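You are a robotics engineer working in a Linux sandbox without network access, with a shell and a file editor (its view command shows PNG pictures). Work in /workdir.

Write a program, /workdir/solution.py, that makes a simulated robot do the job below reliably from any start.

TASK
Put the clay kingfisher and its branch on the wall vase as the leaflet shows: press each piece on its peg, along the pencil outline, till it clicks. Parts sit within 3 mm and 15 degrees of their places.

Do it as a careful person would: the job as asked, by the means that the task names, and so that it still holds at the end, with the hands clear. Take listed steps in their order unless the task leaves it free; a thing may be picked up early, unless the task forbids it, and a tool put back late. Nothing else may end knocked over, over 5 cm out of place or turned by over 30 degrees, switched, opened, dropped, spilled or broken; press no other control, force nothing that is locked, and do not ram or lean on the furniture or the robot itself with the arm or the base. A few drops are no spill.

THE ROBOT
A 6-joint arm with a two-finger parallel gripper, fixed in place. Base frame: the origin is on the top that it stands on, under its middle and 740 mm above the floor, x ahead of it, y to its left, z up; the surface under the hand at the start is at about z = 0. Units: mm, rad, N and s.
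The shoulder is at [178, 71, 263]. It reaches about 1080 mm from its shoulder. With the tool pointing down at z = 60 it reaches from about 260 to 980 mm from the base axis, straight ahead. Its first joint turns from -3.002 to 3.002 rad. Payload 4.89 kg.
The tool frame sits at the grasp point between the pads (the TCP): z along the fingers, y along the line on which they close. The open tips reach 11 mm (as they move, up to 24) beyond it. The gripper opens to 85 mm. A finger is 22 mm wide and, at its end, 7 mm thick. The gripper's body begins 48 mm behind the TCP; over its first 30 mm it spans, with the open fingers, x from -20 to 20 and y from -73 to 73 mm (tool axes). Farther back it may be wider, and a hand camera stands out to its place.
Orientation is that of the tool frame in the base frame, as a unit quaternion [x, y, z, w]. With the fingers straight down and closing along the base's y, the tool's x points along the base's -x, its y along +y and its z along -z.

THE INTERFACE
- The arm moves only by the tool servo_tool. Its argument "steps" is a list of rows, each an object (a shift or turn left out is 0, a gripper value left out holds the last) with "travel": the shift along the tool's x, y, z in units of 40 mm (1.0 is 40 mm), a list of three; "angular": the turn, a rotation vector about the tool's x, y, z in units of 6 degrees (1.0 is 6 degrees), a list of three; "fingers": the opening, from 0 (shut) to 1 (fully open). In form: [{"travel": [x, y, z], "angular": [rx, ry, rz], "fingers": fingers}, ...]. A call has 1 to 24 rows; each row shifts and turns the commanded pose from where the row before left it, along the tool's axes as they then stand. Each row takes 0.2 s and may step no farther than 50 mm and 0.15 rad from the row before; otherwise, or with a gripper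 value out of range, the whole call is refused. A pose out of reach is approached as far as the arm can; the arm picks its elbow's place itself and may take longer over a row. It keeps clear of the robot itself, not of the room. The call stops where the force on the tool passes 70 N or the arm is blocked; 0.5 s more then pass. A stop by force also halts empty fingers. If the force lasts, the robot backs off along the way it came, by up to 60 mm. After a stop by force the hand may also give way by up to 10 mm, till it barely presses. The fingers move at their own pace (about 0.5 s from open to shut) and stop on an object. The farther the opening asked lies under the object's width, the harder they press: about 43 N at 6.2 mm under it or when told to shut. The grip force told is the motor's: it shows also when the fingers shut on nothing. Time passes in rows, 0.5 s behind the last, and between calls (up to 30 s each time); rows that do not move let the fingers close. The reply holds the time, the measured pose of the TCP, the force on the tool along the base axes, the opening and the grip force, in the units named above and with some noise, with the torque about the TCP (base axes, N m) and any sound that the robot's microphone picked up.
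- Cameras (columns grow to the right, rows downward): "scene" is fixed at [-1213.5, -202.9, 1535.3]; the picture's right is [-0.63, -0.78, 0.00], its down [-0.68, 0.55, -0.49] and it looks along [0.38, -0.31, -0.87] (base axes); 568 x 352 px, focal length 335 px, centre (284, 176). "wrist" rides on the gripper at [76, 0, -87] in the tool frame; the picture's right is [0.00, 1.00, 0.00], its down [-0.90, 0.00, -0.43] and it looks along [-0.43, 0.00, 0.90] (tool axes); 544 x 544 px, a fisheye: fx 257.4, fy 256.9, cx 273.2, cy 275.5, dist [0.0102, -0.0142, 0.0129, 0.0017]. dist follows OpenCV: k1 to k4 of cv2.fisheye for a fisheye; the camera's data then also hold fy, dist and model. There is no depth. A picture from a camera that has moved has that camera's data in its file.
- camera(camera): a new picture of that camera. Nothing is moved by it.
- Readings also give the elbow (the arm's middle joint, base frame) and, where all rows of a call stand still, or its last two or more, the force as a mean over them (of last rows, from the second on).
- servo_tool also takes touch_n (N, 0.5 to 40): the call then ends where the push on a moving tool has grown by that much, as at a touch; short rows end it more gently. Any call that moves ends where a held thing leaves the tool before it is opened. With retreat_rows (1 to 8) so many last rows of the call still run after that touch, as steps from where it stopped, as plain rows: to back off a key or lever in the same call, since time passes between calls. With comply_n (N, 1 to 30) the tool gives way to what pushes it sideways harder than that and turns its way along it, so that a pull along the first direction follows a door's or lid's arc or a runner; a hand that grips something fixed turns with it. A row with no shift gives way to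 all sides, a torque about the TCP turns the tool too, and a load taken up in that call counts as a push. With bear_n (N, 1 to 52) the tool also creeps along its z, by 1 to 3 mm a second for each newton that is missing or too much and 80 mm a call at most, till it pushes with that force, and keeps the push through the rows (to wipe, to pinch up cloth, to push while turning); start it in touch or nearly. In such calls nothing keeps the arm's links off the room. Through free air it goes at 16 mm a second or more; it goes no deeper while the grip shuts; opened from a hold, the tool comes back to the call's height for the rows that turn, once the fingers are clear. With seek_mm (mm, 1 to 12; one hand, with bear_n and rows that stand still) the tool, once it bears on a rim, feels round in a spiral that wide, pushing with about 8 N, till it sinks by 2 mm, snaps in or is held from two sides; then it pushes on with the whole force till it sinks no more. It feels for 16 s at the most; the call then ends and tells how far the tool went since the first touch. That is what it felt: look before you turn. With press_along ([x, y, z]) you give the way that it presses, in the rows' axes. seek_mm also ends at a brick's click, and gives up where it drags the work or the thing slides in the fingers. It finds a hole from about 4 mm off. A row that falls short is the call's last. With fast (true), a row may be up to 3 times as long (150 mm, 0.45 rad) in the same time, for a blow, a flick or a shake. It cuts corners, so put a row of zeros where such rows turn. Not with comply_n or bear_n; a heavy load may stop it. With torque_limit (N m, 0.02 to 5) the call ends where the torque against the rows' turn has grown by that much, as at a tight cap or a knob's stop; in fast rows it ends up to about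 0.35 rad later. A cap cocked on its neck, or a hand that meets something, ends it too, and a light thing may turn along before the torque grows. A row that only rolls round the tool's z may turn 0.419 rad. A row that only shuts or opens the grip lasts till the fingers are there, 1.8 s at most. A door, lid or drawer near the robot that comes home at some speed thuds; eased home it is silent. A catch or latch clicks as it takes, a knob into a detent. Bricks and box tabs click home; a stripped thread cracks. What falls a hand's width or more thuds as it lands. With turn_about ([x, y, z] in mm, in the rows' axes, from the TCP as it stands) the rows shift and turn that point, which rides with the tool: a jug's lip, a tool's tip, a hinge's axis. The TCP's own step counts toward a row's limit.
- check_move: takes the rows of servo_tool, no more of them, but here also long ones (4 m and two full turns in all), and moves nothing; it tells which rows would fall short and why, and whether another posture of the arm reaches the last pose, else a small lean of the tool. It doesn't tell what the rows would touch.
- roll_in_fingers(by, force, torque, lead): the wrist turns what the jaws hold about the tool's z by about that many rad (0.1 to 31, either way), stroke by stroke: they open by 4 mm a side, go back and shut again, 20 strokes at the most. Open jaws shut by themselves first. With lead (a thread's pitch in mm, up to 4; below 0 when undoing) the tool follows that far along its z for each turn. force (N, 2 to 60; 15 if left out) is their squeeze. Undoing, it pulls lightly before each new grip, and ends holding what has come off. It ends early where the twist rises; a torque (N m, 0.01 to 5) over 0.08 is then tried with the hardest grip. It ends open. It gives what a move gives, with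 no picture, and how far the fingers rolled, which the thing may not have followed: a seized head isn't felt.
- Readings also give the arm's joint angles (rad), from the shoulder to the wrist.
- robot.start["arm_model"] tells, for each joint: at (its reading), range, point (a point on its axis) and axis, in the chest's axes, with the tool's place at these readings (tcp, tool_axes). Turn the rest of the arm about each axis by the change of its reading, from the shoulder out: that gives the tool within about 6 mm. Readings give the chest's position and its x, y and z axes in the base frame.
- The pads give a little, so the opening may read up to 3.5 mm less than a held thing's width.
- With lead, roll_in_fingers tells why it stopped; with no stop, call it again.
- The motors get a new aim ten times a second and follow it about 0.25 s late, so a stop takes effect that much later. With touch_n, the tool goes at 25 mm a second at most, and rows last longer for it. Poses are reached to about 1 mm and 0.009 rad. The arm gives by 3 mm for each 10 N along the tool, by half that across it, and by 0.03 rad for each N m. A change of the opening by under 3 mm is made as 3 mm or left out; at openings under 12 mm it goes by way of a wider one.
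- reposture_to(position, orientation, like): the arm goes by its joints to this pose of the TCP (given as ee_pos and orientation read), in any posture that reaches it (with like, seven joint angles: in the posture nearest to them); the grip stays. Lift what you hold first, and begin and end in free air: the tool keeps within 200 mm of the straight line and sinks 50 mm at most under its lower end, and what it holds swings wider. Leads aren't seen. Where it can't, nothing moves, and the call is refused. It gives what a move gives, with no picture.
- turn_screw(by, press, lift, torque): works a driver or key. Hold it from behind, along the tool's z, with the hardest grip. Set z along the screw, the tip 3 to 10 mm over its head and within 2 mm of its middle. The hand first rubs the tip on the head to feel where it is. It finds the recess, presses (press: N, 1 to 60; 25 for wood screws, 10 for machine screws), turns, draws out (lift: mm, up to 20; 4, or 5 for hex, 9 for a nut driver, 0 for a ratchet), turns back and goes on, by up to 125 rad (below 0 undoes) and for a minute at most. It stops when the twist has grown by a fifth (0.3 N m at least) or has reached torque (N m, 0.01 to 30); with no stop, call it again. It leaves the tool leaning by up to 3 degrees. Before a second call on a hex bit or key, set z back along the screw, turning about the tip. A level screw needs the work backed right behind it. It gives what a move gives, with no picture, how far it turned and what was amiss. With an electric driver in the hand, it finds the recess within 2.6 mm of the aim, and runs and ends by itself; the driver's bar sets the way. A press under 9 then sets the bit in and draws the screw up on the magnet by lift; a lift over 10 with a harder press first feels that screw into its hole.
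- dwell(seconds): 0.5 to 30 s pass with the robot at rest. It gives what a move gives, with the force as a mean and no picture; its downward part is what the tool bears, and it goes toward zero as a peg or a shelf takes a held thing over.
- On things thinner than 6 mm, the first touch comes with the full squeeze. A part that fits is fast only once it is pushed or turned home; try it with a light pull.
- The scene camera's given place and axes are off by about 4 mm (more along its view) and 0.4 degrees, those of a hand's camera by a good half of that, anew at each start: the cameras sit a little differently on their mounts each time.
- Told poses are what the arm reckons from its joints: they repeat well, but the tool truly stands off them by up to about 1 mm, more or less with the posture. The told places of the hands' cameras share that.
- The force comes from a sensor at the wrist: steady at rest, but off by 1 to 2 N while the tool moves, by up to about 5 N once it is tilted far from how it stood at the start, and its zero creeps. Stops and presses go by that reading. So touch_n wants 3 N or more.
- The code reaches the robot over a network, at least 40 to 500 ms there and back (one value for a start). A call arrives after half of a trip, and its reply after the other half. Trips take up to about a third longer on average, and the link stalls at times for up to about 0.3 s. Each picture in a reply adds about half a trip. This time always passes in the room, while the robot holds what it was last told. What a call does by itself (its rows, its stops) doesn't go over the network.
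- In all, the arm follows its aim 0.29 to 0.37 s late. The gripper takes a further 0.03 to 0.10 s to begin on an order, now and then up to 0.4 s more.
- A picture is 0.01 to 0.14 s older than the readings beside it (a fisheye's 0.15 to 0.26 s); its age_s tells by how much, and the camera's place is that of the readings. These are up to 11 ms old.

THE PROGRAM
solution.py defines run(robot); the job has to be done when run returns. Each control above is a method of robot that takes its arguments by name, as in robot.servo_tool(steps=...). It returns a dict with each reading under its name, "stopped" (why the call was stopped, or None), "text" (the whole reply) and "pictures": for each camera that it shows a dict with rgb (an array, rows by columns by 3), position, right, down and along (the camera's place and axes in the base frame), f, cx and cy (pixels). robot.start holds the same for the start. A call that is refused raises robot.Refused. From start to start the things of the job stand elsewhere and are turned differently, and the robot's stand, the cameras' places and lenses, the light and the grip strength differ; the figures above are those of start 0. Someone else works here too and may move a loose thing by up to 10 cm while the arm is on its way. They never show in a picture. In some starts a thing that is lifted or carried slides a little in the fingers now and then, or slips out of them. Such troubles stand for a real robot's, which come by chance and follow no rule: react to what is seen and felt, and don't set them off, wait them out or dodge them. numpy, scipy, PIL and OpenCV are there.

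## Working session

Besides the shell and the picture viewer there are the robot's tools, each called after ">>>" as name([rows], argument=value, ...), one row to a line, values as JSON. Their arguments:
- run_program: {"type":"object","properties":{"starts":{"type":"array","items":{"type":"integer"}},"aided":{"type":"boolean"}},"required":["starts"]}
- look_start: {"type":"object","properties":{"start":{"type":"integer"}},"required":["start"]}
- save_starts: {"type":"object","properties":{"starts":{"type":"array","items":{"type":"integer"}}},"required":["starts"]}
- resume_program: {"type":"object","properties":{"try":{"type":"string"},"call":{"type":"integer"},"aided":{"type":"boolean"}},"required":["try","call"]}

Start 0 reads:
time_s: 0.0
ee_pos: [466.9, -417.3, 323.1]
orientation: [0.0, 1.0, 0.0, 0.0]
wrist_force: [0.0, 0.0, 0.0]
torque: [0.0, 0.0, 0.0]
finger_gap: 85.1
finger_force: 0.0
joint angles: [-1.03, 0.218, 0.0, 1.644, 1.862, 1.571, -1.03]
elbow: [112.9, -75.0, 678.1]
chest position: [-0.1, -0.1, 262.9]
chest axes: [[1.0, 0.0, 0.0], [0.0, 1.0, 0.0], [0.0, 0.0, 1.0]]
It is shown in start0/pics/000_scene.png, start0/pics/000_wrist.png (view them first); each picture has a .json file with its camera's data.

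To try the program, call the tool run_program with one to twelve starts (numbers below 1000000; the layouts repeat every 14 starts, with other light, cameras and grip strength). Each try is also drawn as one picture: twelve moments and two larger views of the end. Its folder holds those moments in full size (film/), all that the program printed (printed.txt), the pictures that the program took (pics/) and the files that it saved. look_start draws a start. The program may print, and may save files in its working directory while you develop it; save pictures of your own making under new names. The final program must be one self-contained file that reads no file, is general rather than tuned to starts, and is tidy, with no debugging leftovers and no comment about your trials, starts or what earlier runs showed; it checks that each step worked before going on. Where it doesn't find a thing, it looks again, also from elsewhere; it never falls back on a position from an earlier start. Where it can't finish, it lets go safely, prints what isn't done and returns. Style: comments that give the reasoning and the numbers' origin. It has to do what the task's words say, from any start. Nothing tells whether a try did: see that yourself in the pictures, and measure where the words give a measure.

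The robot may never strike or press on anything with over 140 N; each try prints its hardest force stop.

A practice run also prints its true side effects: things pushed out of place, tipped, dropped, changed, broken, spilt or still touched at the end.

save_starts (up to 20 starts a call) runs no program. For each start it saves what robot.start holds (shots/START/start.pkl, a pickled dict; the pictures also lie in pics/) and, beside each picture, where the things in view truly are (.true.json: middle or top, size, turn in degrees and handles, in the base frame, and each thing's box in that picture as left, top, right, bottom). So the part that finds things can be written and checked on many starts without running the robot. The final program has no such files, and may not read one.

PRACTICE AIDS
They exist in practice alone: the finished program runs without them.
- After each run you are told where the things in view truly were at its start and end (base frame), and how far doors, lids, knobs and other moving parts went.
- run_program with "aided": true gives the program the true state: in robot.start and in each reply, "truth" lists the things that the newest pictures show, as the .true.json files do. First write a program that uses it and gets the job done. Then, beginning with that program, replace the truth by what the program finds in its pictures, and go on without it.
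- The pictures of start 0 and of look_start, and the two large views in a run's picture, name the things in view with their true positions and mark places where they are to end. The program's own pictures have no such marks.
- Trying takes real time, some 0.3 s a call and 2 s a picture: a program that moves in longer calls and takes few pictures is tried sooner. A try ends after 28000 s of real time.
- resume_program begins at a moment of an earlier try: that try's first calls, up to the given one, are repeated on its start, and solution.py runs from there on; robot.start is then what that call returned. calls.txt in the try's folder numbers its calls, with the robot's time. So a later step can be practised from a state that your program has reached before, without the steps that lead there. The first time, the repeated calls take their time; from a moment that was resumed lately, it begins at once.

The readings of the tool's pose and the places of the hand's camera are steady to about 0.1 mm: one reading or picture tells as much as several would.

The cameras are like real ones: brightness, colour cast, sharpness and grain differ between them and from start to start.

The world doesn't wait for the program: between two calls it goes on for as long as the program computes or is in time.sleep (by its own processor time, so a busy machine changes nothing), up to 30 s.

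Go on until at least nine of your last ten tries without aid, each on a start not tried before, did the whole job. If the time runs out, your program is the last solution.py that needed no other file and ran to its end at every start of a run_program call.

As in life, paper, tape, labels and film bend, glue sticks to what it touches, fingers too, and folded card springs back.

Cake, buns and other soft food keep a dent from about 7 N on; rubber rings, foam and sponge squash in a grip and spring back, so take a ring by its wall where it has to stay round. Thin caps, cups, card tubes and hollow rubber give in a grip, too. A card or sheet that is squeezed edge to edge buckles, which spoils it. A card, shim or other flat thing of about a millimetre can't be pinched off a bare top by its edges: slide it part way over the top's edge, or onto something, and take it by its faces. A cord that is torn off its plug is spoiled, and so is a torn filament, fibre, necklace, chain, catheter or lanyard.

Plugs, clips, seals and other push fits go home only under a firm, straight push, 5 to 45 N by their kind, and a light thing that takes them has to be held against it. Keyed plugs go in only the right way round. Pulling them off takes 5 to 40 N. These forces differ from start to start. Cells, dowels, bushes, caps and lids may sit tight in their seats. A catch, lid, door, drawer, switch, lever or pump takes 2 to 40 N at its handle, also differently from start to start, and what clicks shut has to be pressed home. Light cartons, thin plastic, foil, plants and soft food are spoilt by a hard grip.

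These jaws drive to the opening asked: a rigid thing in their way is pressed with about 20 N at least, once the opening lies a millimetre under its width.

```bash
cd /workdir; ls -laR . | head -50; cat start0/pics/*.json; nproc; python3 -c "import cv2, scipy, numpy; print(cv2.__version__, scipy.__version__, numpy.__version__)"
```

```text
.:
total 16
drwxr-xr-x  4 agent agent 4096 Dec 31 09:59 .
drwxr-xr-x 22 root  root  4096 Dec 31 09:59 ..
drwxr-xr-x  2 agent agent 4096 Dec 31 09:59 pics
drwxr-xr-x  3 agent agent 4096 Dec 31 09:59 start0

./pics:
total 8
drwxr-xr-x 2 agent agent 4096 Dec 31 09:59 .
drwxr-xr-x 4 agent agent 4096 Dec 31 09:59 ..

./start0:
total 12
drwxr-xr-x 3 agent agent 4096 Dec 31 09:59 .
drwxr-xr-x 4 agent agent 4096 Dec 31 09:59 ..
drwxr-xr-x 2 agent agent 4096 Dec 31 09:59 pics

./start0/pics:
total 776
drwxr-xr-x 2 agent agent   4096 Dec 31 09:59 .
drwxr-xr-x 3 agent agent   4096 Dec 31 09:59 ..
-rw-r--r-- 1 agent agent    200 Jan  1  1970 000_scene.json
-rw-r--r-- 1 agent agent 345745 Jan  1  1970 000_scene.png
-rw-r--r-- 1 agent agent    270 Jan  1  1970 000_wrist.json
-rw-r--r-- 1 agent agent 427475 Jan  1  1970 000_wrist.png
{"position": [-1213.5, -202.9, 1535.3], "right": [-0.6287, -0.7777, 0.0], "down": [-0.6794, 0.5492, -0.4867], "along": [0.3785, -0.3059, -0.8736], "f": 335.0, "cx": 284.0, "cy": 176.0, "age_s": 0.116}{"position": [391.7, -418.0, 409.9], "right": [0.0019, 1.0, -0.0015], "down": [0.9033, -0.0009, 0.4291], "along": [0.4291, -0.0022, -0.9033], "f": 257.4, "cx": 273.2, "cy": 275.5, "fy": 256.9, "dist": [0.0102, -0.0142, 0.0129, 0.0017], "model": "fisheye", "age_s": 0.19}2
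4.12.0 1.16.1 2.3.5
```

View /workdir/start0/pics/000_scene.png

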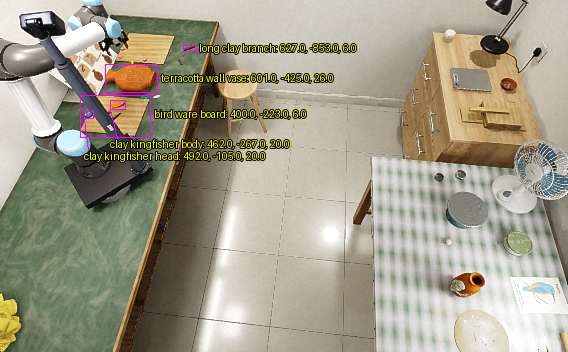

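View /workdir/start0/pics/000_wrist.png

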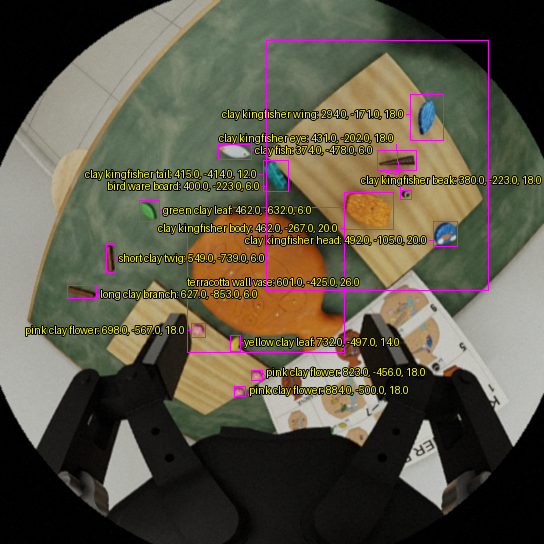

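>>> save_starts(starts=[0,1,2,3,4,5,6,7,8,9,10,11,12,13])

```text
shots/0: start.pkl, pics/000_scene.true.json, pics/000_wrist.true.json
shots/1: start.pkl, pics/000_scene.true.json, pics/000_wrist.true.json
shots/2: start.pkl, pics/000_scene.true.json, pics/000_wrist.true.json
shots/3: start.pkl, pics/000_scene.true.json, pics/000_wrist.true.json
shots/4: start.pkl, pics/000_scene.true.json, pics/000_wrist.true.json
shots/5: start.pkl, pics/000_scene.true.json, pics/000_wrist.true.json
shots/6: start.pkl, pics/000_scene.true.json, pics/000_wrist.true.json
shots/7: start.pkl, pics/000_scene.true.json, pics/000_wrist.true.json
shots/8: start.pkl, pics/000_scene.true.json, pics/000_wrist.true.json
shots/9: start.pkl, pics/000_scene.true.json, pics/000_wrist.true.json
shots/10: start.pkl, pics/000_scene.true.json, pics/000_wrist.true.json
shots/11: start.pkl, pics/000_scene.true.json, pics/000_wrist.true.json
shots/12: start.pkl, pics/000_scene.true.json, pics/000_wrist.true.json
shots/13: start.pkl, pics/000_scene.true.json, pics/000_wrist.true.json
```

```bash
cd /workdir; ls -R shots | head -30
```

```text
shots:
0
1
10
11
12
13
2
3
4
5
6
7
8
9

shots/0:
pics
start.pkl

shots/0/pics:
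000_scene.json
000_scene.png
000_scene.true.json
000_wrist.json
000_wrist.png
000_wrist.true.json

shots/1:
pics
```

```bash
cd /workdir; cat shots/0/pics/000_wrist.true.json; echo; cat shots/0/pics/000_scene.true.json; python3 -c "
import pickle
d=pickle.load(open('shots/0/start.pkl','rb'))
for k,v in d.items():
    if k!='pictures': print(k,v)
for k,v in d['pictures'].items(): print(k,{a:(b if a!='rgb' else b.shape) for a,b in v.items()})
"
python3 -c "
import cv2, numpy as np
im=cv2.imread('shots/0/pics/000_wrist.png'); cv2.imwrite('/tmp/a.png',cv2.resize(im,None,fx=2.5,fy=2.5,interpolation=cv2.INTER_CUBIC))
ims=[cv2.imread(f'shots/{i}/pics/000_wrist.png') for i in range(14)]
cv2.imwrite('/tmp/b.png',np.vstack([np.hstack(ims[1:4]),np.hstack(ims[4:7])]))
cv2.imwrite('/tmp/c.png',np.vstack([np.hstack(ims[7:11]),np.hstack(ims[11:14]+[ims[0]])]))
"
```

```text
{"time_s": 0.0, "things": [{"name": "terracotta wall vase", "centre": [601.0, -425.0, 26.0], "size": [216.0, 289.0, 51.0], "yaw": -45.0, "tilt": 0, "foot_top_z": [0.0, 51.0], "box": [187, 207, 344, 352]}, {"name": "clay kingfisher body", "centre": [462.0, -267.0, 20.0], "size": [51.0, 77.0, 16.0], "yaw": -8.0, "tilt": 0, "foot_top_z": [12.0, 29.0], "box": [344, 192, 393, 229]}, {"name": "clay kingfisher tail", "centre": [415.0, -414.0, 12.0], "size": [25.0, 46.0, 12.0], "yaw": 129.0, "tilt": 46, "foot_top_z": [-1.0, 26.0], "box": [263, 160, 288, 191]}, {"name": "clay kingfisher head", "centre": [492.0, -105.0, 20.0], "size": [47.0, 37.0, 16.0], "yaw": 112.0, "tilt": 0, "foot_top_z": [12.0, 29.0], "box": [433, 221, 457, 246]}, {"name": "clay kingfisher beak", "centre": [380.0, -223.0, 18.0], "size": [62.0, 16.0, 12.0], "yaw": -75.0, "tilt": 0, "foot_top_z": [12.0, 24.0], "box": [377, 150, 416, 170]}, {"name": "clay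 kingfisher wing", "centre": [294.0, -171.0, 18.0], "size": [28.0, 65.0, 12.0], "yaw": 89.0, "tilt": 0, "foot_top_z": [12.0, 24.0], "box": [410, 94, 443, 140]}, {"name": "clay kingfisher eye", "centre": [431.0, -202.0, 18.0], "size": [12.0, 12.0, 12.0], "yaw": 9.0, "tilt": 0, "foot_top_z": [12.0, 24.0], "box": [400, 190, 411, 199]}, {"name": "long clay branch", "centre": [627.0, -853.0, 6.0], "size": [74.0, 46.0, 12.0], "yaw": 51.0, "tilt": 0, "foot_top_z": [0.0, 12.0], "box": [67, 285, 96, 298]}, {"name": "short clay twig", "centre": [549.0, -739.0, 6.0], "size": [56.0, 16.0, 12.0], "yaw": 165.0, "tilt": 0, "foot_top_z": [0.0, 12.0], "box": [106, 244, 115, 272]}, {"name": "green clay leaf", "centre": [462.0, -632.0, 6.0], "size": [27.0, 29.0, 12.0], "yaw": -11.0, "tilt": 0, "foot_top_z": [0.0, 12.0], "box": [139, 200, 159, 221]}, {"name": "yellow clay leaf", "centre": [732.0, -497.0, 14.0], "size": [31.0, 18.0, 12.0], "yaw": 176.0, "tilt": 37, "foot_top_z": [-1.0, 30.0], "box": [230, 335, 240, 351]}, {"name": "clay fish", "centre": [374.0, -478.0, 6.0], "size": [48.0, 19.0, 12.0], "yaw": -111.0, "tilt": 0, "foot_top_z": [0.0, 12.0], "box": [218, 144, 251, 159]}, {"name": "pink clay flower", "centre": [884.0, -500.0, 18.0], "size": [24.0, 24.0, 12.0], "yaw": 57.0, "tilt": 0, "foot_top_z": [12.0, 24.0], "box": [234, 386, 245, 396]}, {"name": "pink clay flower", "centre": [698.0, -567.0, 18.0], "size": [24.0, 24.0, 12.0], "yaw": 65.0, "tilt": 0, "foot_top_z": [12.0, 24.0], "box": [191, 323, 205, 337]}, {"name": "pink clay flower", "centre": [823.0, -456.0, 18.0], "size": [24.0, 24.0, 12.0], "yaw": -144.0, "tilt": 0, "foot_top_z": [12.0, 24.0], "box": [251, 370, 262, 380]}, {"name": "bird ware board", "centre": [400.0, -223.0, 6.0], "size": [270.0, 320.0, 12.0], "yaw": -45.0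, "tilt": 0, "foot_top_z": [0.0, 12.0], "box": [266, 40, 488, 290]}]}
{"time_s": 0.0, "things": [{"name": "terracotta wall vase", "centre": [601.0, -425.0, 26.0], "size": [216.0, 289.0, 51.0], "yaw": -45.0, "tilt": 0, "foot_top_z": [0.0, 51.0], "box": [105, 64, 157, 92]}, {"name": "clay kingfisher body", "centre": [462.0, -267.0, 20.0], "size": [51.0, 77.0, 16.0], "yaw": -8.0, "tilt": 0, "foot_top_z": [12.0, 29.0], "box": [110, 100, 125, 109]}, {"name": "clay kingfisher tail", "centre": [415.0, -414.0, 12.0], "size": [25.0, 46.0, 12.0], "yaw": 129.0, "tilt": 46, "foot_top_z": [-1.0, 26.0]}, {"name": "clay kingfisher head", "centre": [492.0, -105.0, 20.0], "size": [47.0, 37.0, 16.0], "yaw": 112.0, "tilt": 0, "foot_top_z": [12.0, 29.0], "box": [84, 111, 93, 118]}, {"name": "clay kingfisher beak", "centre": [380.0, -223.0, 18.0], "size": [62.0, 16.0, 12.0], "yaw": -75.0, "tilt": 0, "foot_top_z": [12.0, 24.0]}, {"name": "clay kingfisher wing", "centre": [294.0, -171.0, 18.0], "size": [28.0, 65.0, 12.0], "yaw": 89.0, "tilt": 0, "foot_top_z": [12.0, 24.0]}, {"name": "clay kingfisher eye", "centre": [431.0, -202.0, 18.0], "size": [12.0, 12.0, 12.0], "yaw": 9.0, "tilt": 0, "foot_top_z": [12.0, 24.0]}, {"name": "long clay branch", "centre": [627.0, -853.0, 6.0], "size": [74.0, 46.0, 12.0], "yaw": 51.0, "tilt": 0, "foot_top_z": [0.0, 12.0], "box": [183, 45, 195, 51]}, {"name": "short clay twig", "centre": [549.0, -739.0, 6.0], "size": [56.0, 16.0, 12.0], "yaw": 165.0, "tilt": 0, "foot_top_z": [0.0, 12.0]}, {"name": "green clay leaf", "centre": [462.0, -632.0, 6.0], "size": [27.0, 29.0, 12.0], "yaw": -11.0, "tilt": 0, "foot_top_z": [0.0, 12.0]}, {"name": "yellow clay leaf", "centre": [732.0, -497.0, 14.0], "size": [31.0, 18.0, 12.0], "yaw": 176.0, "tilt": 37, "foot_top_z": [-1.0, 30.0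]}, {"name": "clay fish", "centre": [374.0, -478.0, 6.0], "size": [48.0, 19.0, 12.0], "yaw": -111.0, "tilt": 0, "foot_top_z": [0.0, 12.0]}, {"name": "pink clay flower", "centre": [884.0, -500.0, 18.0], "size": [24.0, 24.0, 12.0], "yaw": 57.0, "tilt": 0, "foot_top_z": [12.0, 24.0]}, {"name": "pink clay flower", "centre": [698.0, -567.0, 18.0], "size": [24.0, 24.0, 12.0], "yaw": 65.0, "tilt": 0, "foot_top_z": [12.0, 24.0]}, {"name": "pink clay flower", "centre": [823.0, -456.0, 18.0], "size": [24.0, 24.0, 12.0], "yaw": -144.0, "tilt": 0, "foot_top_z": [12.0, 24.0]}, {"name": "bird ware board", "centre": [400.0, -223.0, 6.0], "size": [270.0, 320.0, 12.0], "yaw": -45.0, "tilt": 0, "foot_top_z": [0.0, 12.0], "box": [80, 95, 150, 137]}]}stopped None
text time_s: 0.0
ee_pos: [466.9, -417.3, 323.1]
orientation: [0.0, 1.0, 0.0, 0.0]
wrist_force: [0.0, 0.0, 0.0]
torque: [0.0, 0.0, 0.0]
finger_gap: 85.1
finger_force: 0.0
joint angles: [-1.03, 0.218, 0.0, 1.644, 1.862, 1.571, -1.03]
elbow: [112.9, -75.0, 678.1]
chest position: [-0.1, -0.1, 262.9]
chest axes: [[1.0, 0.0, 0.0], [0.0, 1.0, 0.0], [0.0, 0.0, 1.0]]
time_s 0.0
ee_pos [466.9, -417.3, 323.1]
orientation [0.0, 1.0, 0.0, 0.0]
wrist_force [0.0, 0.0, 0.0]
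torque [0.0, 0.0, 0.0]
finger_gap 85.1
finger_force 0.0
joint angles [-1.03, 0.218, 0.0, 1.644, 1.862, 1.571, -1.03]
elbow [112.9, -75.0, 678.1]
chest position [-0.1, -0.1, 262.9]
chest axes [[1.0, 0.0, 0.0], [0.0, 1.0, 0.0], [0.0, 0.0, 1.0]]
arm_model {'at': [-1.02957, 0.21799, 0.0, 1.64427, 1.86209, 1.57132, -1.02992], 'range': [[-2.96706, 2.96706], [-1.65806, 1.95477], [0.0, 0.0], [0.03491, 2.86234], [-1.15192, 4.76475], [-2.96706, 2.96706], [-3.05433, 3.05433]], 'point': [[60.0, 0.0, 0.0], [178.3, 71.1, 0.0], [178.3, 71.1, 0.0], [113.4, -75.2, 415.0], [306.8, -397.0, 302.3], [415.6, -331.6, 302.3], [467.1, -417.3, 202.3]], 'axis': [[0.0, 0.0, 1.0], [0.8571, 0.5151, 0.0], [0.0, 0.0, 0.0], [0.8571, 0.5151, 0.0], [-0.8571, -0.5151, 0.0], [-0.5151, 0.8571, 0.0002], [-0.0006, -0.0001, -1.0]], 'slides': [False, False, False, False, False, False, False], 'tcp': [467.0, -417.3, 60.3], 'tool_axes': [[-1.0, -0.0002, 0.0006], [-0.0002, 1.0, -0.0001], [-0.0006, -0.0001, -1.0]]}
scene {'position': array([-1213.5,  -202.9,  1535.3]), 'right': array([-0.6287, -0.7777,  0.    ]), 'down': array([-0.6794,  0.5492, -0.4867]), 'along': array([ 0.3785, -0.3059, -0.8736]), 'f': 335.0, 'cx': 284.0, 'cy': 176.0, 'age_s': 0.116, 'rgb': (352, 568, 3)}
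wrist {'position': array([ 391.7, -418. ,  409.9]), 'right': array([ 0.0019,  1.    , -0.0015]), 'down': array([ 9.033e-01, -9.000e-04,  4.291e-01]), 'along': array([ 0.4291, -0.0022, -0.9033]), 'f': 257.4, 'cx': 273.2, 'cy': 275.5, 'fy': 256.9, 'dist': array([ 0.0102, -0.0142,  0.0129,  0.0017]), 'model': 'fisheye', 'age_s': 0.19, 'rgb': (544, 544, 3)}
```

View /tmp/a.png

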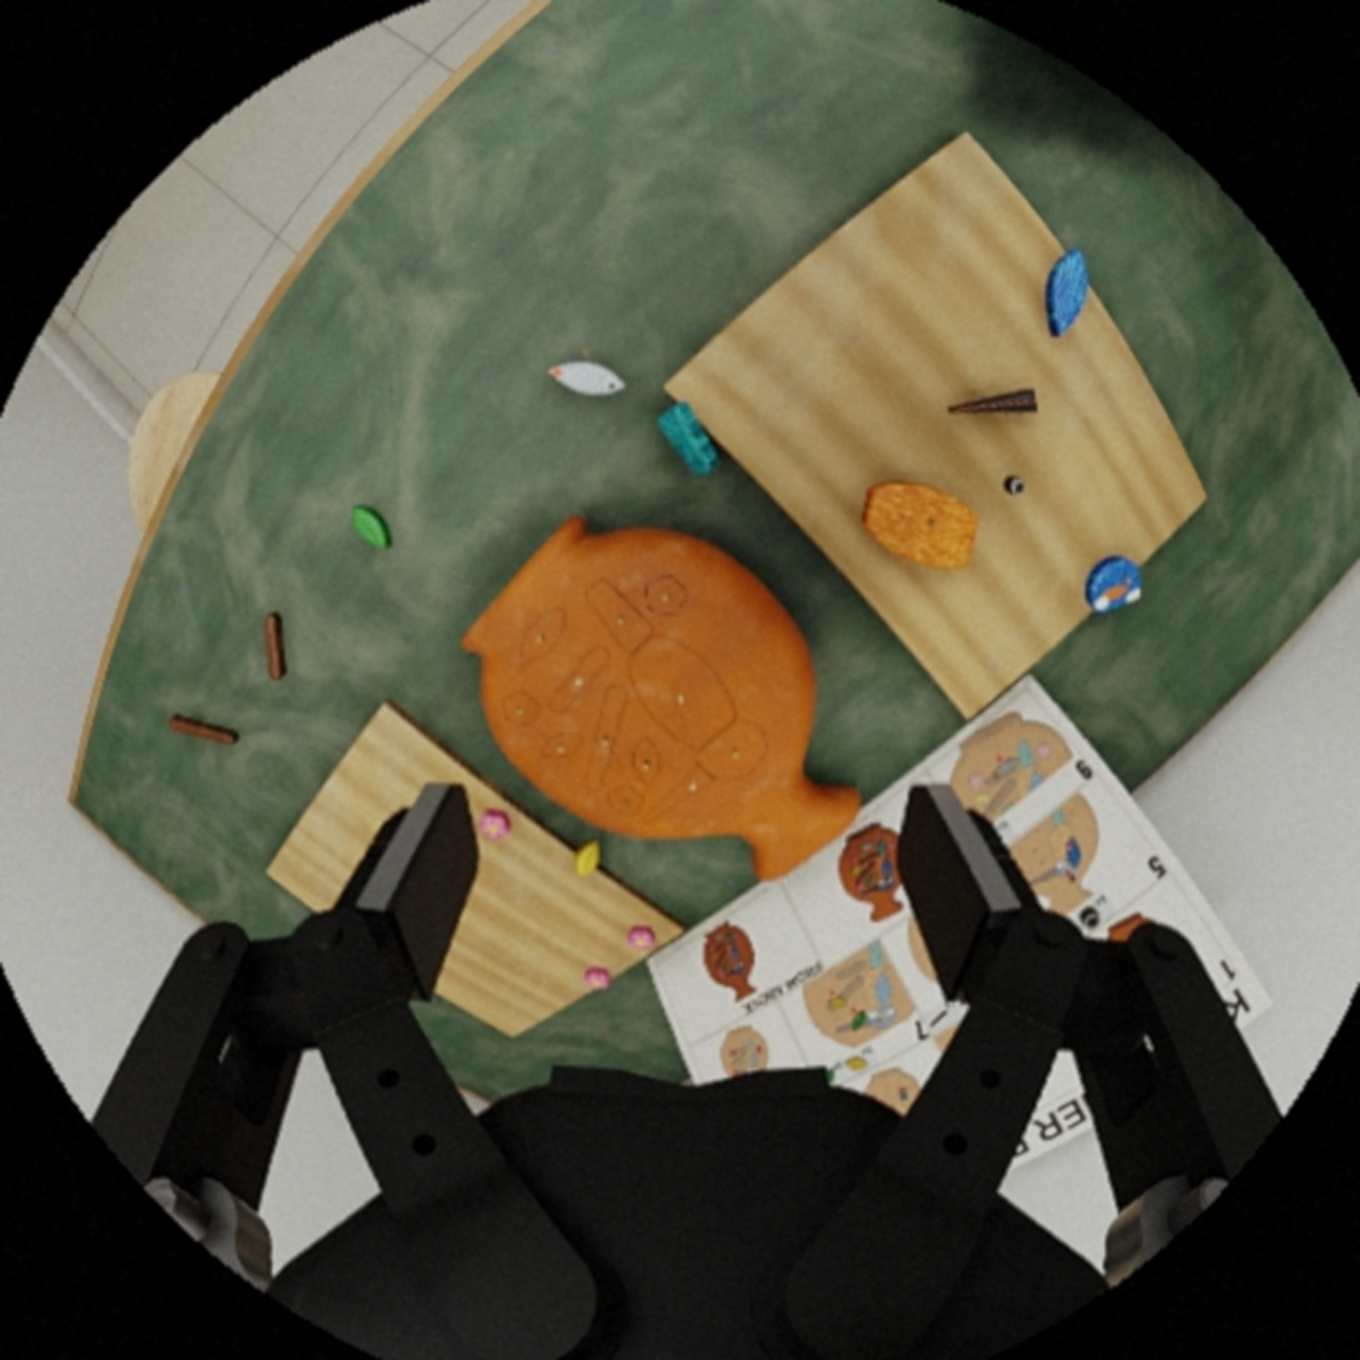

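View /tmp/b.png

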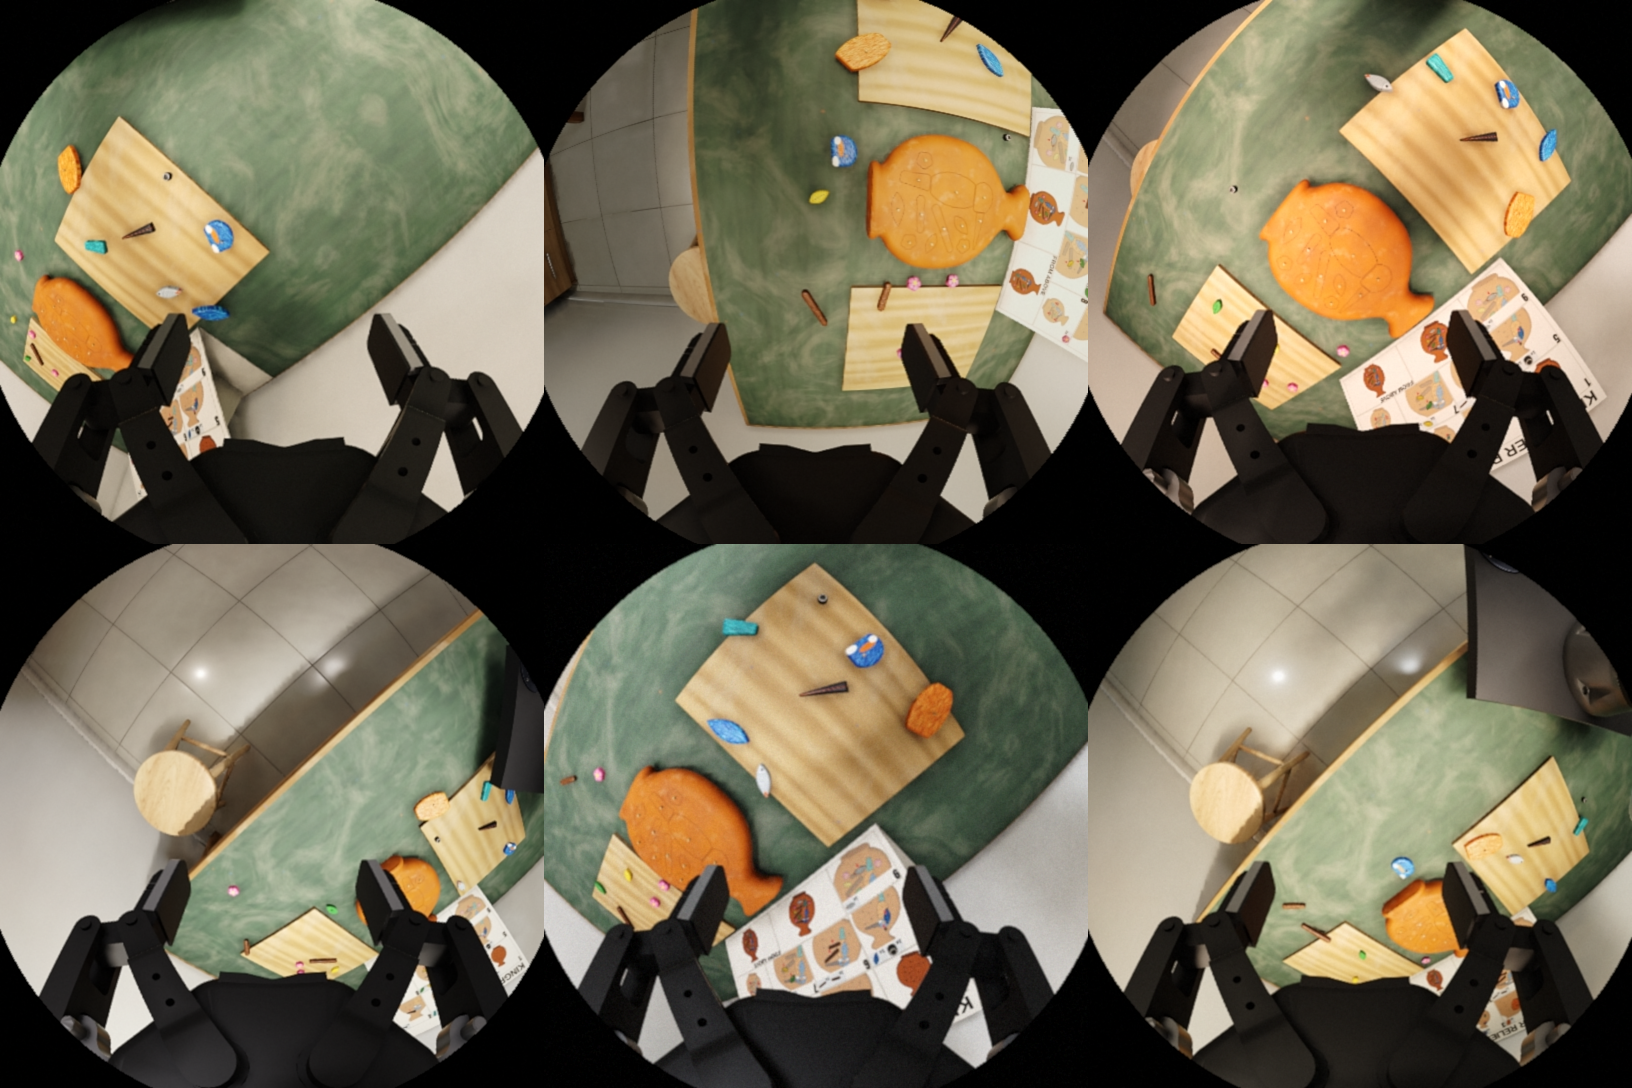

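View /tmp/c.png

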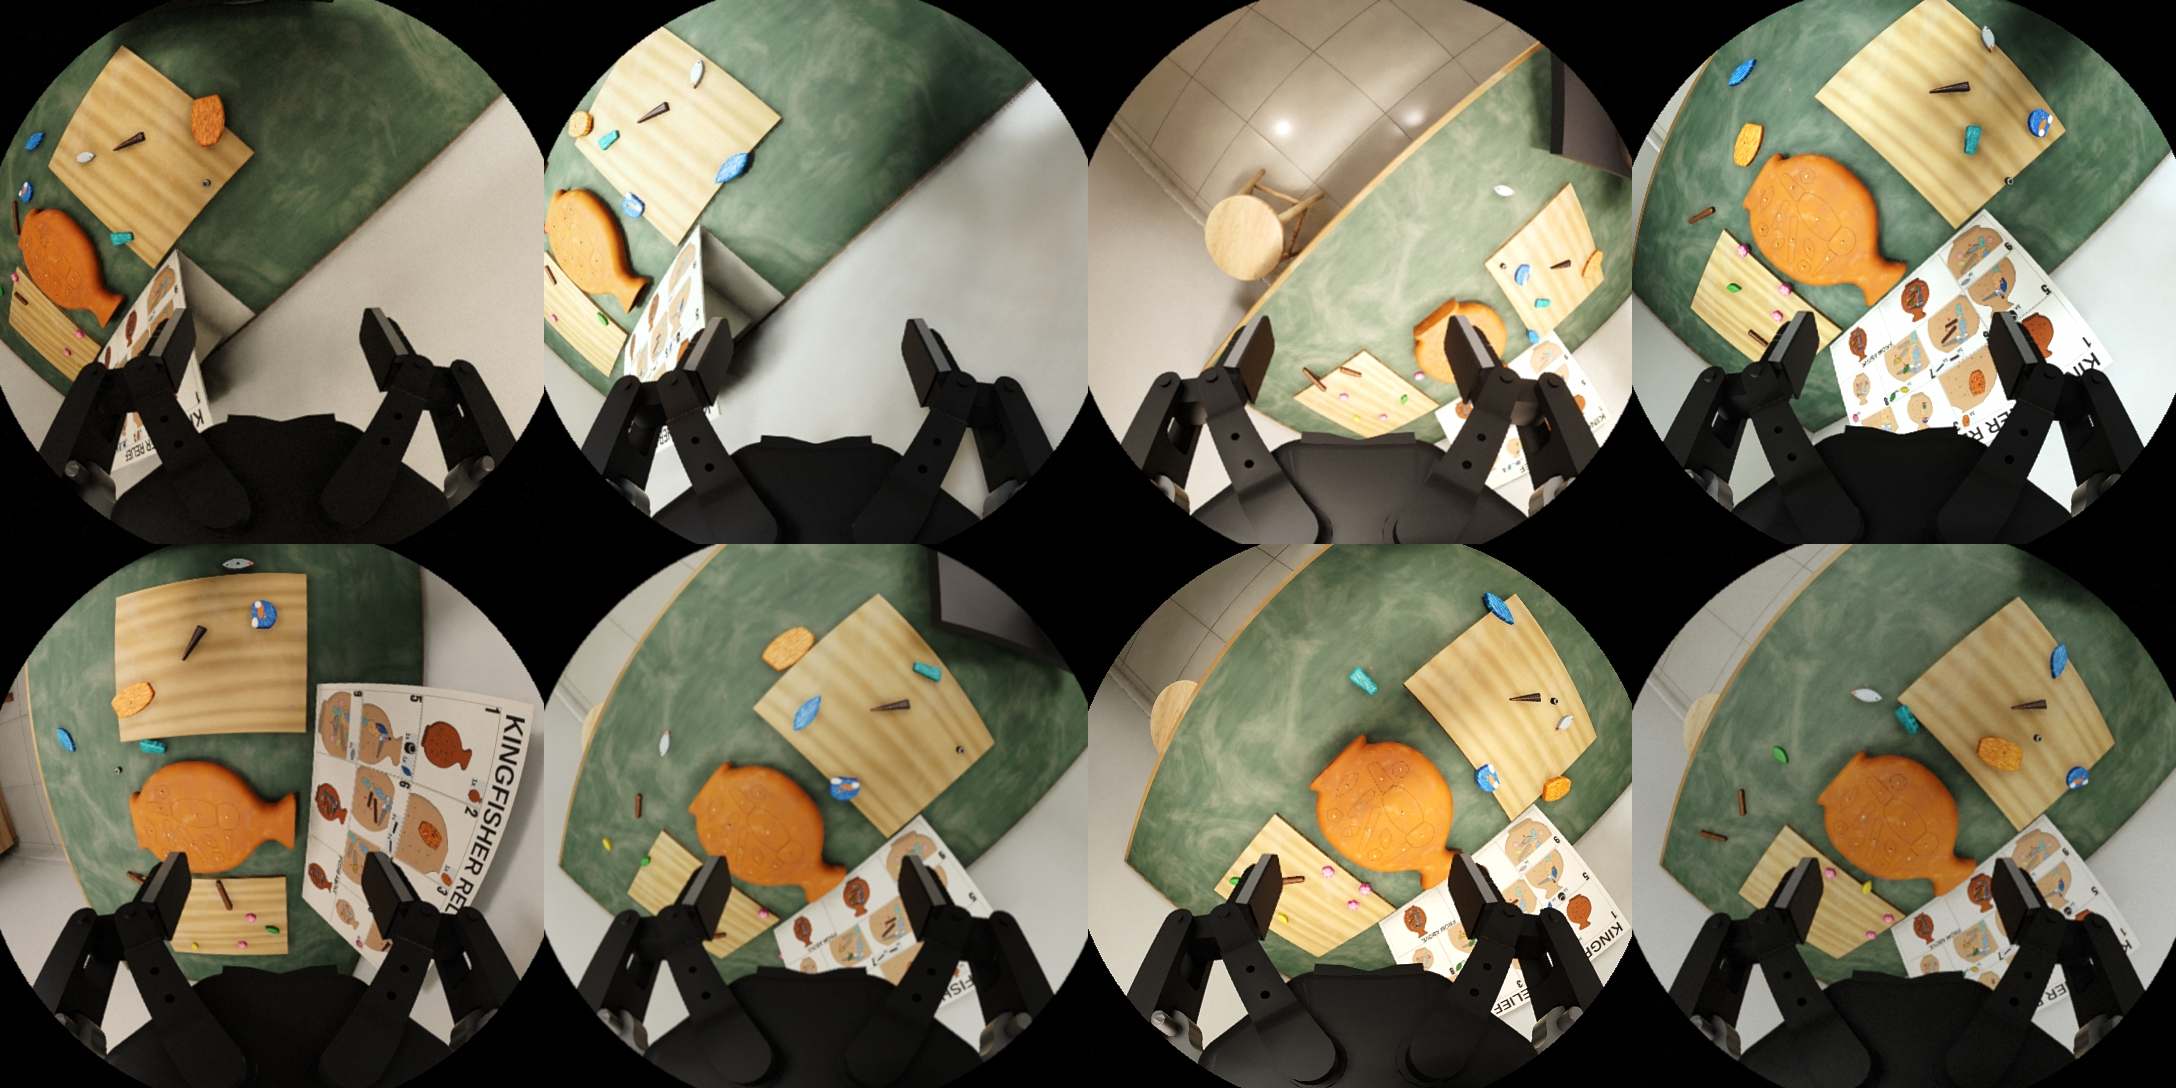

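```bash
cd /workdir; cat > /tmp/t.py <<'E'
import json,pickle,numpy as np
for i in range(14):
    d=pickle.load(open(f'shots/{i}/start.pkl','rb'))
    T={}
    for c in('scene','wrist'):
        for t in json.load(open(f'shots/{i}/pics/000_{c}.true.json'))['things']:
            T[(t['name'],tuple(t['centre']))]=t
    w=d['pictures']['wrist']
    print('==',i,d['ee_pos'],d['orientation'],d['joint angles'],d['pictures']['scene']['position'],w['f'],w['cx'],w['cy'], np.round(w['position']-d['ee_pos'],1), w['along'])
    v=[t for t in T.values() if 'vase' in t['name']][0]
    a=np.radians(v['yaw']);R=np.array([[np.cos(a),np.sin(a)],[-np.sin(a),np.cos(a)]])
    print('  vase',v['centre'],v['yaw'],v['size'])
    s=''
    for t in sorted(T.values(),key=lambda t:t['name']):
        if t is v: continue
        p=R@(np.array(t['centre'][:2])-v['centre'][:2])
        n=t['name'].replace('clay ','').replace('kingfisher ','')
        s+=f"{n}({p[0]:.0f},{p[1]:.0f},{t['centre'][2]:.0f}{' T%d'%t['tilt'] if t['tilt'] else ''}) "
    print('  ',s)
E
python3 /tmp/t.py
python3 -c "
import cv2, numpy as np
ims=[cv2.imread(f'shots/{i}/pics/000_scene.png') for i in range(12)]
cv2.imwrite('/tmp/b.png',np.vstack([np.hstack(ims[k:k+3]) for k in (0,3,6,9)]))
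"
```

```text
== 0 [466.9, -417.3, 323.1] [0.0, 1.0, 0.0, 0.0] [-1.03, 0.218, 0.0, 1.644, 1.862, 1.571, -1.03] [-1213.5  -202.9  1535.3] 257.4 273.2 275.5 [-75.2  -0.7  86.8] [ 0.4291 -0.0022 -0.9033]
  vase [601.0, -425.0, 26.0] -45.0 [216.0, 289.0, 51.0]
   bird ware board(-285,1,6) fish(-123,-198,6) beak(-299,-13,18) body(-210,13,20) eye(-278,37,18) head(-303,149,20) tail(-139,-124,12 T46) wing(-397,-37,18) green leaf(48,-245,6) long branch(321,-284,6) pink flower(253,147,18) pink flower(169,-32,18) pink flower(179,135,18) short twig(185,-259,6) yellow leaf(144,42,14 T37) 
== 1 [460.7, 171.3, 291.9] [0.0, 1.0, 0.0, 0.0] [0.091, -0.11, 0.0, 2.079, 1.967, 1.571, 0.093] [-1150.9    16.4  1495.9] 257.4 273.2 275.5 [-76.1   0.5  86.6] [ 0.43   -0.0025 -0.9029]
  vase [696.0, -244.0, 26.0] -42.0 [216.0, 289.0, 51.0]
   bird ware board(-274,20,6) fish(-237,106,18) beak(-289,7,18) body(-291,-172,15 T10) eye(-392,-2,18) head(-374,113,20) tail(-211,-50,18) wing(-252,185,16 T21) green leaf(347,-160,18) long branch(274,-123,18) pink flower(-21,-245,6) pink flower(192,-151,18) pink flower(293,-49,18) yellow leaf(228,-239,6) 
== 2 [596.7, -95.1, 311.7] [0.001, 1.0, 0.0, 0.0] [-0.424, 0.138, 0.0, 1.772, 1.909, 1.571, -0.422] [-1057.4 -1979.3  1299.3] 257.4 273.2 275.5 [-76.3   0.3  86.3] [ 0.4298 -0.0015 -0.903 ]
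  vase [572.0, 126.0, 26.0] 1.0 [216.0, 289.0, 51.0]
   fish(-306,161,18) beak(-296,-10,18) body(-232,-149,20) eye(-131,109,6) head(-73,-179,8) tail(-344,-125,18) wing(-260,65,18) long branch(194,-226,6) pink flower(140,27,11 T31) pink flower(143,-53,12 T41) short twig(166,-105,18) yellow leaf(-4,-217,6) 
== 3 [536.1, -151.5, 307.8] [0.0, 1.0, 0.0, 0.0] [-0.579, 0.033, 0.0, 1.897, 1.93, 1.571, -0.579] [ -104.4 -1550.9  1578.9] 257.4 273.2 275.5 [-75.4  -0.4  86.6] [ 4.299e-01  8.000e-04 -9.029e-01]
  vase [625.0, -166.0, 26.0] -43.0 [216.0, 289.0, 51.0]
   bird ware board(-269,10,6) fish(-234,-164,13 T20) beak(-284,-4,18) body(-260,140,20) eye(35,-230,6) head(-379,-24,20) tail(-318,-119,18) wing(-387,85,18) green leaf(244,-136,18) leaflet(24,274,133) long branch(356,-292,6) pink flower(362,47,18) pink flower(156,116,6) pink flower(320,103,18) short twig(375,-69,18) 
== 4 [129.2, -633.4, 350.5] [0.0, 1.0, 0.0, 0.0] [-1.674, 0.33, 0.0, 1.426, 1.758, 1.571, -1.674] [-1721.4  -485.6  1274.1] 257.4 273.2 275.5 [-74.8  -0.4  86.4] [ 4.302e-01  8.000e-04 -9.027e-01]
  vase [483.0, -310.0, 26.0] -48.0 [216.0, 289.0, 51.0]
   fish(-155,95,18) beak(-284,-26,18) body(-172,-190,15 T14) eye(-148,-109,18) head(-339,118,20) tail(-312,-123,18) wing(-381,-62,18) green leaf(146,-115,6 T180) long branch(285,49,18) pink flower(346,14,18) pink flower(275,-311,6) short twig(399,-149,13 T21) yellow leaf(290,120,18) 
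== 5 [581.4, -69.1, 271.2] [0.0, 1.0, 0.0, 0.0] [-0.389, 0.131, 0.0, 1.89, 2.023, 1.571, -0.389] [-2072.   -375.3  1004.9] 257.4 273.2 275.5 [-75.    0.2  86.7] [ 4.317e-01 -7.000e-04 -9.020e-01]
  vase [713.0, -264.0, 26.0] -45.0 [216.0, 289.0, 51.0]
   bird ware board(-288,-3,6) fish(-162,11,18) beak(-303,-16,18) body(-395,95,20) eye(-392,-107,18) head(-380,-17,20) tail(-295,-158,18) wing(-180,-72,18) green leaf(325,-134,18) long branch(366,-40,18) pink flower(49,-234,6) pink flower(142,-6,18) pink flower(214,-1,18) short twig(127,-310,6) yellow leaf(196,-81,18) 
== 6 [246.4, -359.8, 329.8] [0.0, 1.0, 0.0, 0.0] [-1.431, -0.227, 0.0, 2.068, 1.841, 1.571, -1.431] [ -291.7 -1773.1  1358.8] 257.4 273.2 275.5 [-75.4   0.6  86.6] [ 4.321e-01 -3.000e-04 -9.018e-01]
  vase [633.0, -171.0, 26.0] -43.0 [216.0, 289.0, 51.0]
   fish(-229,-20,18) beak(-293,-5,18) body(-195,-108,20) eye(-448,13,6) head(-50,-189,8) tail(-405,57,18) wing(-266,154,18) green leaf(214,-52,18) long branch(229,-193,13 T11) pink flower(130,116,6 T180) short twig(197,-283,6) yellow leaf(329,27,18) 
== 7 [472.3, 51.7, 322.2] [0.0, 1.0, 0.0, 0.001] [-0.204, -0.194, 0.0, 2.065, 1.873, 1.571, -0.204] [-1672.3    88.8  1576.5] 257.4 273.2 275.5 [-76.6  -0.6  86. ] [ 0.4341  0.     -0.9009]
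  vase [565.0, -389.0, 26.0] -45.0 [216.0, 289.0, 51.0]
   bird ware board(-285,1,6) fish(-226,-77,18) beak(-299,-13,18) body(-409,74,20) eye(-335,139,18) head(-55,-198,8) tail(-159,76,18) wing(-165,-235,6) green leaf(321,-214,6) leaflet(1,265,133) long branch(30,-209,6) pink flower(277,82,18) pink flower(186,-153,18) pink flower(161,94,18) short twig(239,-117,18) 
== 8 [559.2, 36.8, 302.3] [0.001, 1.0, 0.0, 0.0] [-0.197, 0.04, 0.0, 1.904, 1.946, 1.571, -0.197] [-1650.2    86.7  1563.9] 257.4 273.2 275.5 [-75.6  -0.9  86.4] [ 4.307e-01 -6.000e-04 -9.025e-01]
  vase [603.0, -425.0, 26.0] -45.0 [216.0, 289.0, 51.0]
   fish(-394,8,18) beak(-301,-14,18) body(-194,-168,19 T15) eye(-156,-261,6) head(-154,48,20) tail(-218,-74,18) wing(-320,156,18) green leaf(158,84,18) leaflet(-2,264,133) long branch(-19,-248,6) pink flower(100,-190,6) pink flower(245,-225,6) pink flower(358,-81,18) short twig(194,-117,18) yellow leaf(74,-277,6) 
== 9 [275.7, -536.9, 362.0] [0.0, 1.0, 0.0, 0.0] [-1.422, 0.187, 0.0, 1.581, 1.766, 1.571, -1.422] [-1950.8  -605.2   636.8] 257.4 273.2 275.5 [-76.4   0.2  86.6] [ 4.289e-01  5.000e-04 -9.034e-01]
  vase [601.0, -283.0, 26.0] -45.0 [216.0, 289.0, 51.0]
   fish(-272,-249,6) beak(-299,-13,18) body(-391,69,20) eye(-180,-129,18) head(-204,-76,20) tail(-216,38,18) wing(-151,120,18) green leaf(218,26,18) long branch(327,-195,15 T13) pink flower(137,-11,6) pink flower(316,50,18) pink flower(321,-99,18) short twig(237,-153,18) yellow leaf(373,-1,18) 
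== 10 [535.3, -182.5, 333.8] [0.0, 1.0, 0.0, 0.0] [-0.632, 0.037, 0.0, 1.824, 1.861, 1.571, -0.632] [ 400.2 -499.6  708.9] 257.4 273.2 275.5 [-75.7  -0.4  86.5] [ 4.307e-01 -5.000e-04 -9.025e-01]
  vase [574.0, -319.0, 26.0] -43.0 [216.0, 289.0, 51.0]
   fish(-421,-31,18) beak(-307,-8,18) body(-27,-214,8) eye(-272,161,18) head(-383,124,20) tail(-273,74,18) wing(-123,-320,6) green leaf(235,-89,18) leaflet(3,260,133) long branch(156,-239,6) pink flower(148,7,18) pink flower(141,-109,18) pink flower(217,25,18) short twig(318,17,18) yellow leaf(325,100,18) 
== 11 [503.7, 184.8, 333.6] [-0.001, 1.0, 0.002, -0.001] [0.11, -0.033, 0.0, 1.894, 1.859, 1.567, 0.108] [ -860.9 -1045.9  1496.4] 257.4 273.2 275.5 [-76.1   0.3  86.3] [ 0.4281  0.0031 -0.9037]
  vase [625.0, 74.0, 26.0] 0.0 [216.0, 289.0, 51.0]
   bird ware board(-285,1,6) fish(-442,54,6 T180) beak(-299,-13,18) body(-222,-122,20) eye(-97,-178,6) head(-340,97,20) tail(-135,-93,11 T35) wing(-173,-303,6) green leaf(288,109,18) leaflet(-18,272,133) long branch(180,7,18) pink flower(352,32,18) pink flower(247,60,18) short twig(147,-198,14 T18) yellow leaf(373,-96,18) 
== 12 [350.1, -369.0, 320.2] [-0.001, 1.0, -0.001, 0.0] [-1.194, -0.051, 0.0, 1.946, 1.897, 1.573, -1.196] [-2342.1  -145.6  1608.3] 257.4 273.2 275.5 [-76.6  -0.3  86.8] [ 4.305e-01 -6.000e-04 -9.026e-01]
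  vase [498.0, -452.0, 26.0] -45.0 [216.0, 289.0, 51.0]
   bird ware board(-282,-8,6) fish(1,-255,6) beak(-296,-21,18) body(-253,-194,8) eye(-346,112,18) head(-155,26,20) tail(-381,-25,18) wing(-199,-101,18) green leaf(256,-163,18) leaflet(-12,262,133) long branch(338,79,18) pink flower(162,112,18) short twig(154,-240,6) yellow leaf(321,-273,6) 
== 13 [526.4, -243.6, 316.2] [0.002, 1.0, 0.001, 0.0] [-0.74, 0.091, 0.0, 1.813, 1.902, 1.569, -0.737] [ -246.8 -1579.2  1589.2] 257.4 273.2 275.5 [-75.3   0.7  86.4] [ 0.4284 -0.     -0.9036]
  vase [639.0, -187.0, 26.0] -47.0 [216.0, 289.0, 51.0]
   bird ware board(-294,-5,6) fish(-360,67,18) beak(-308,-19,18) body(-285,172,16 T14) eye(-362,20,18) head(-166,48,20) tail(-114,-200,6) wing(-369,-164,18) green leaf(334,-115,18) leaflet(-18,270,133) long branch(246,-44,18) pink flower(189,93,18) pink flower(164,-3,18) pink flower(141,76,18) yellow leaf(340,20,18) 
```

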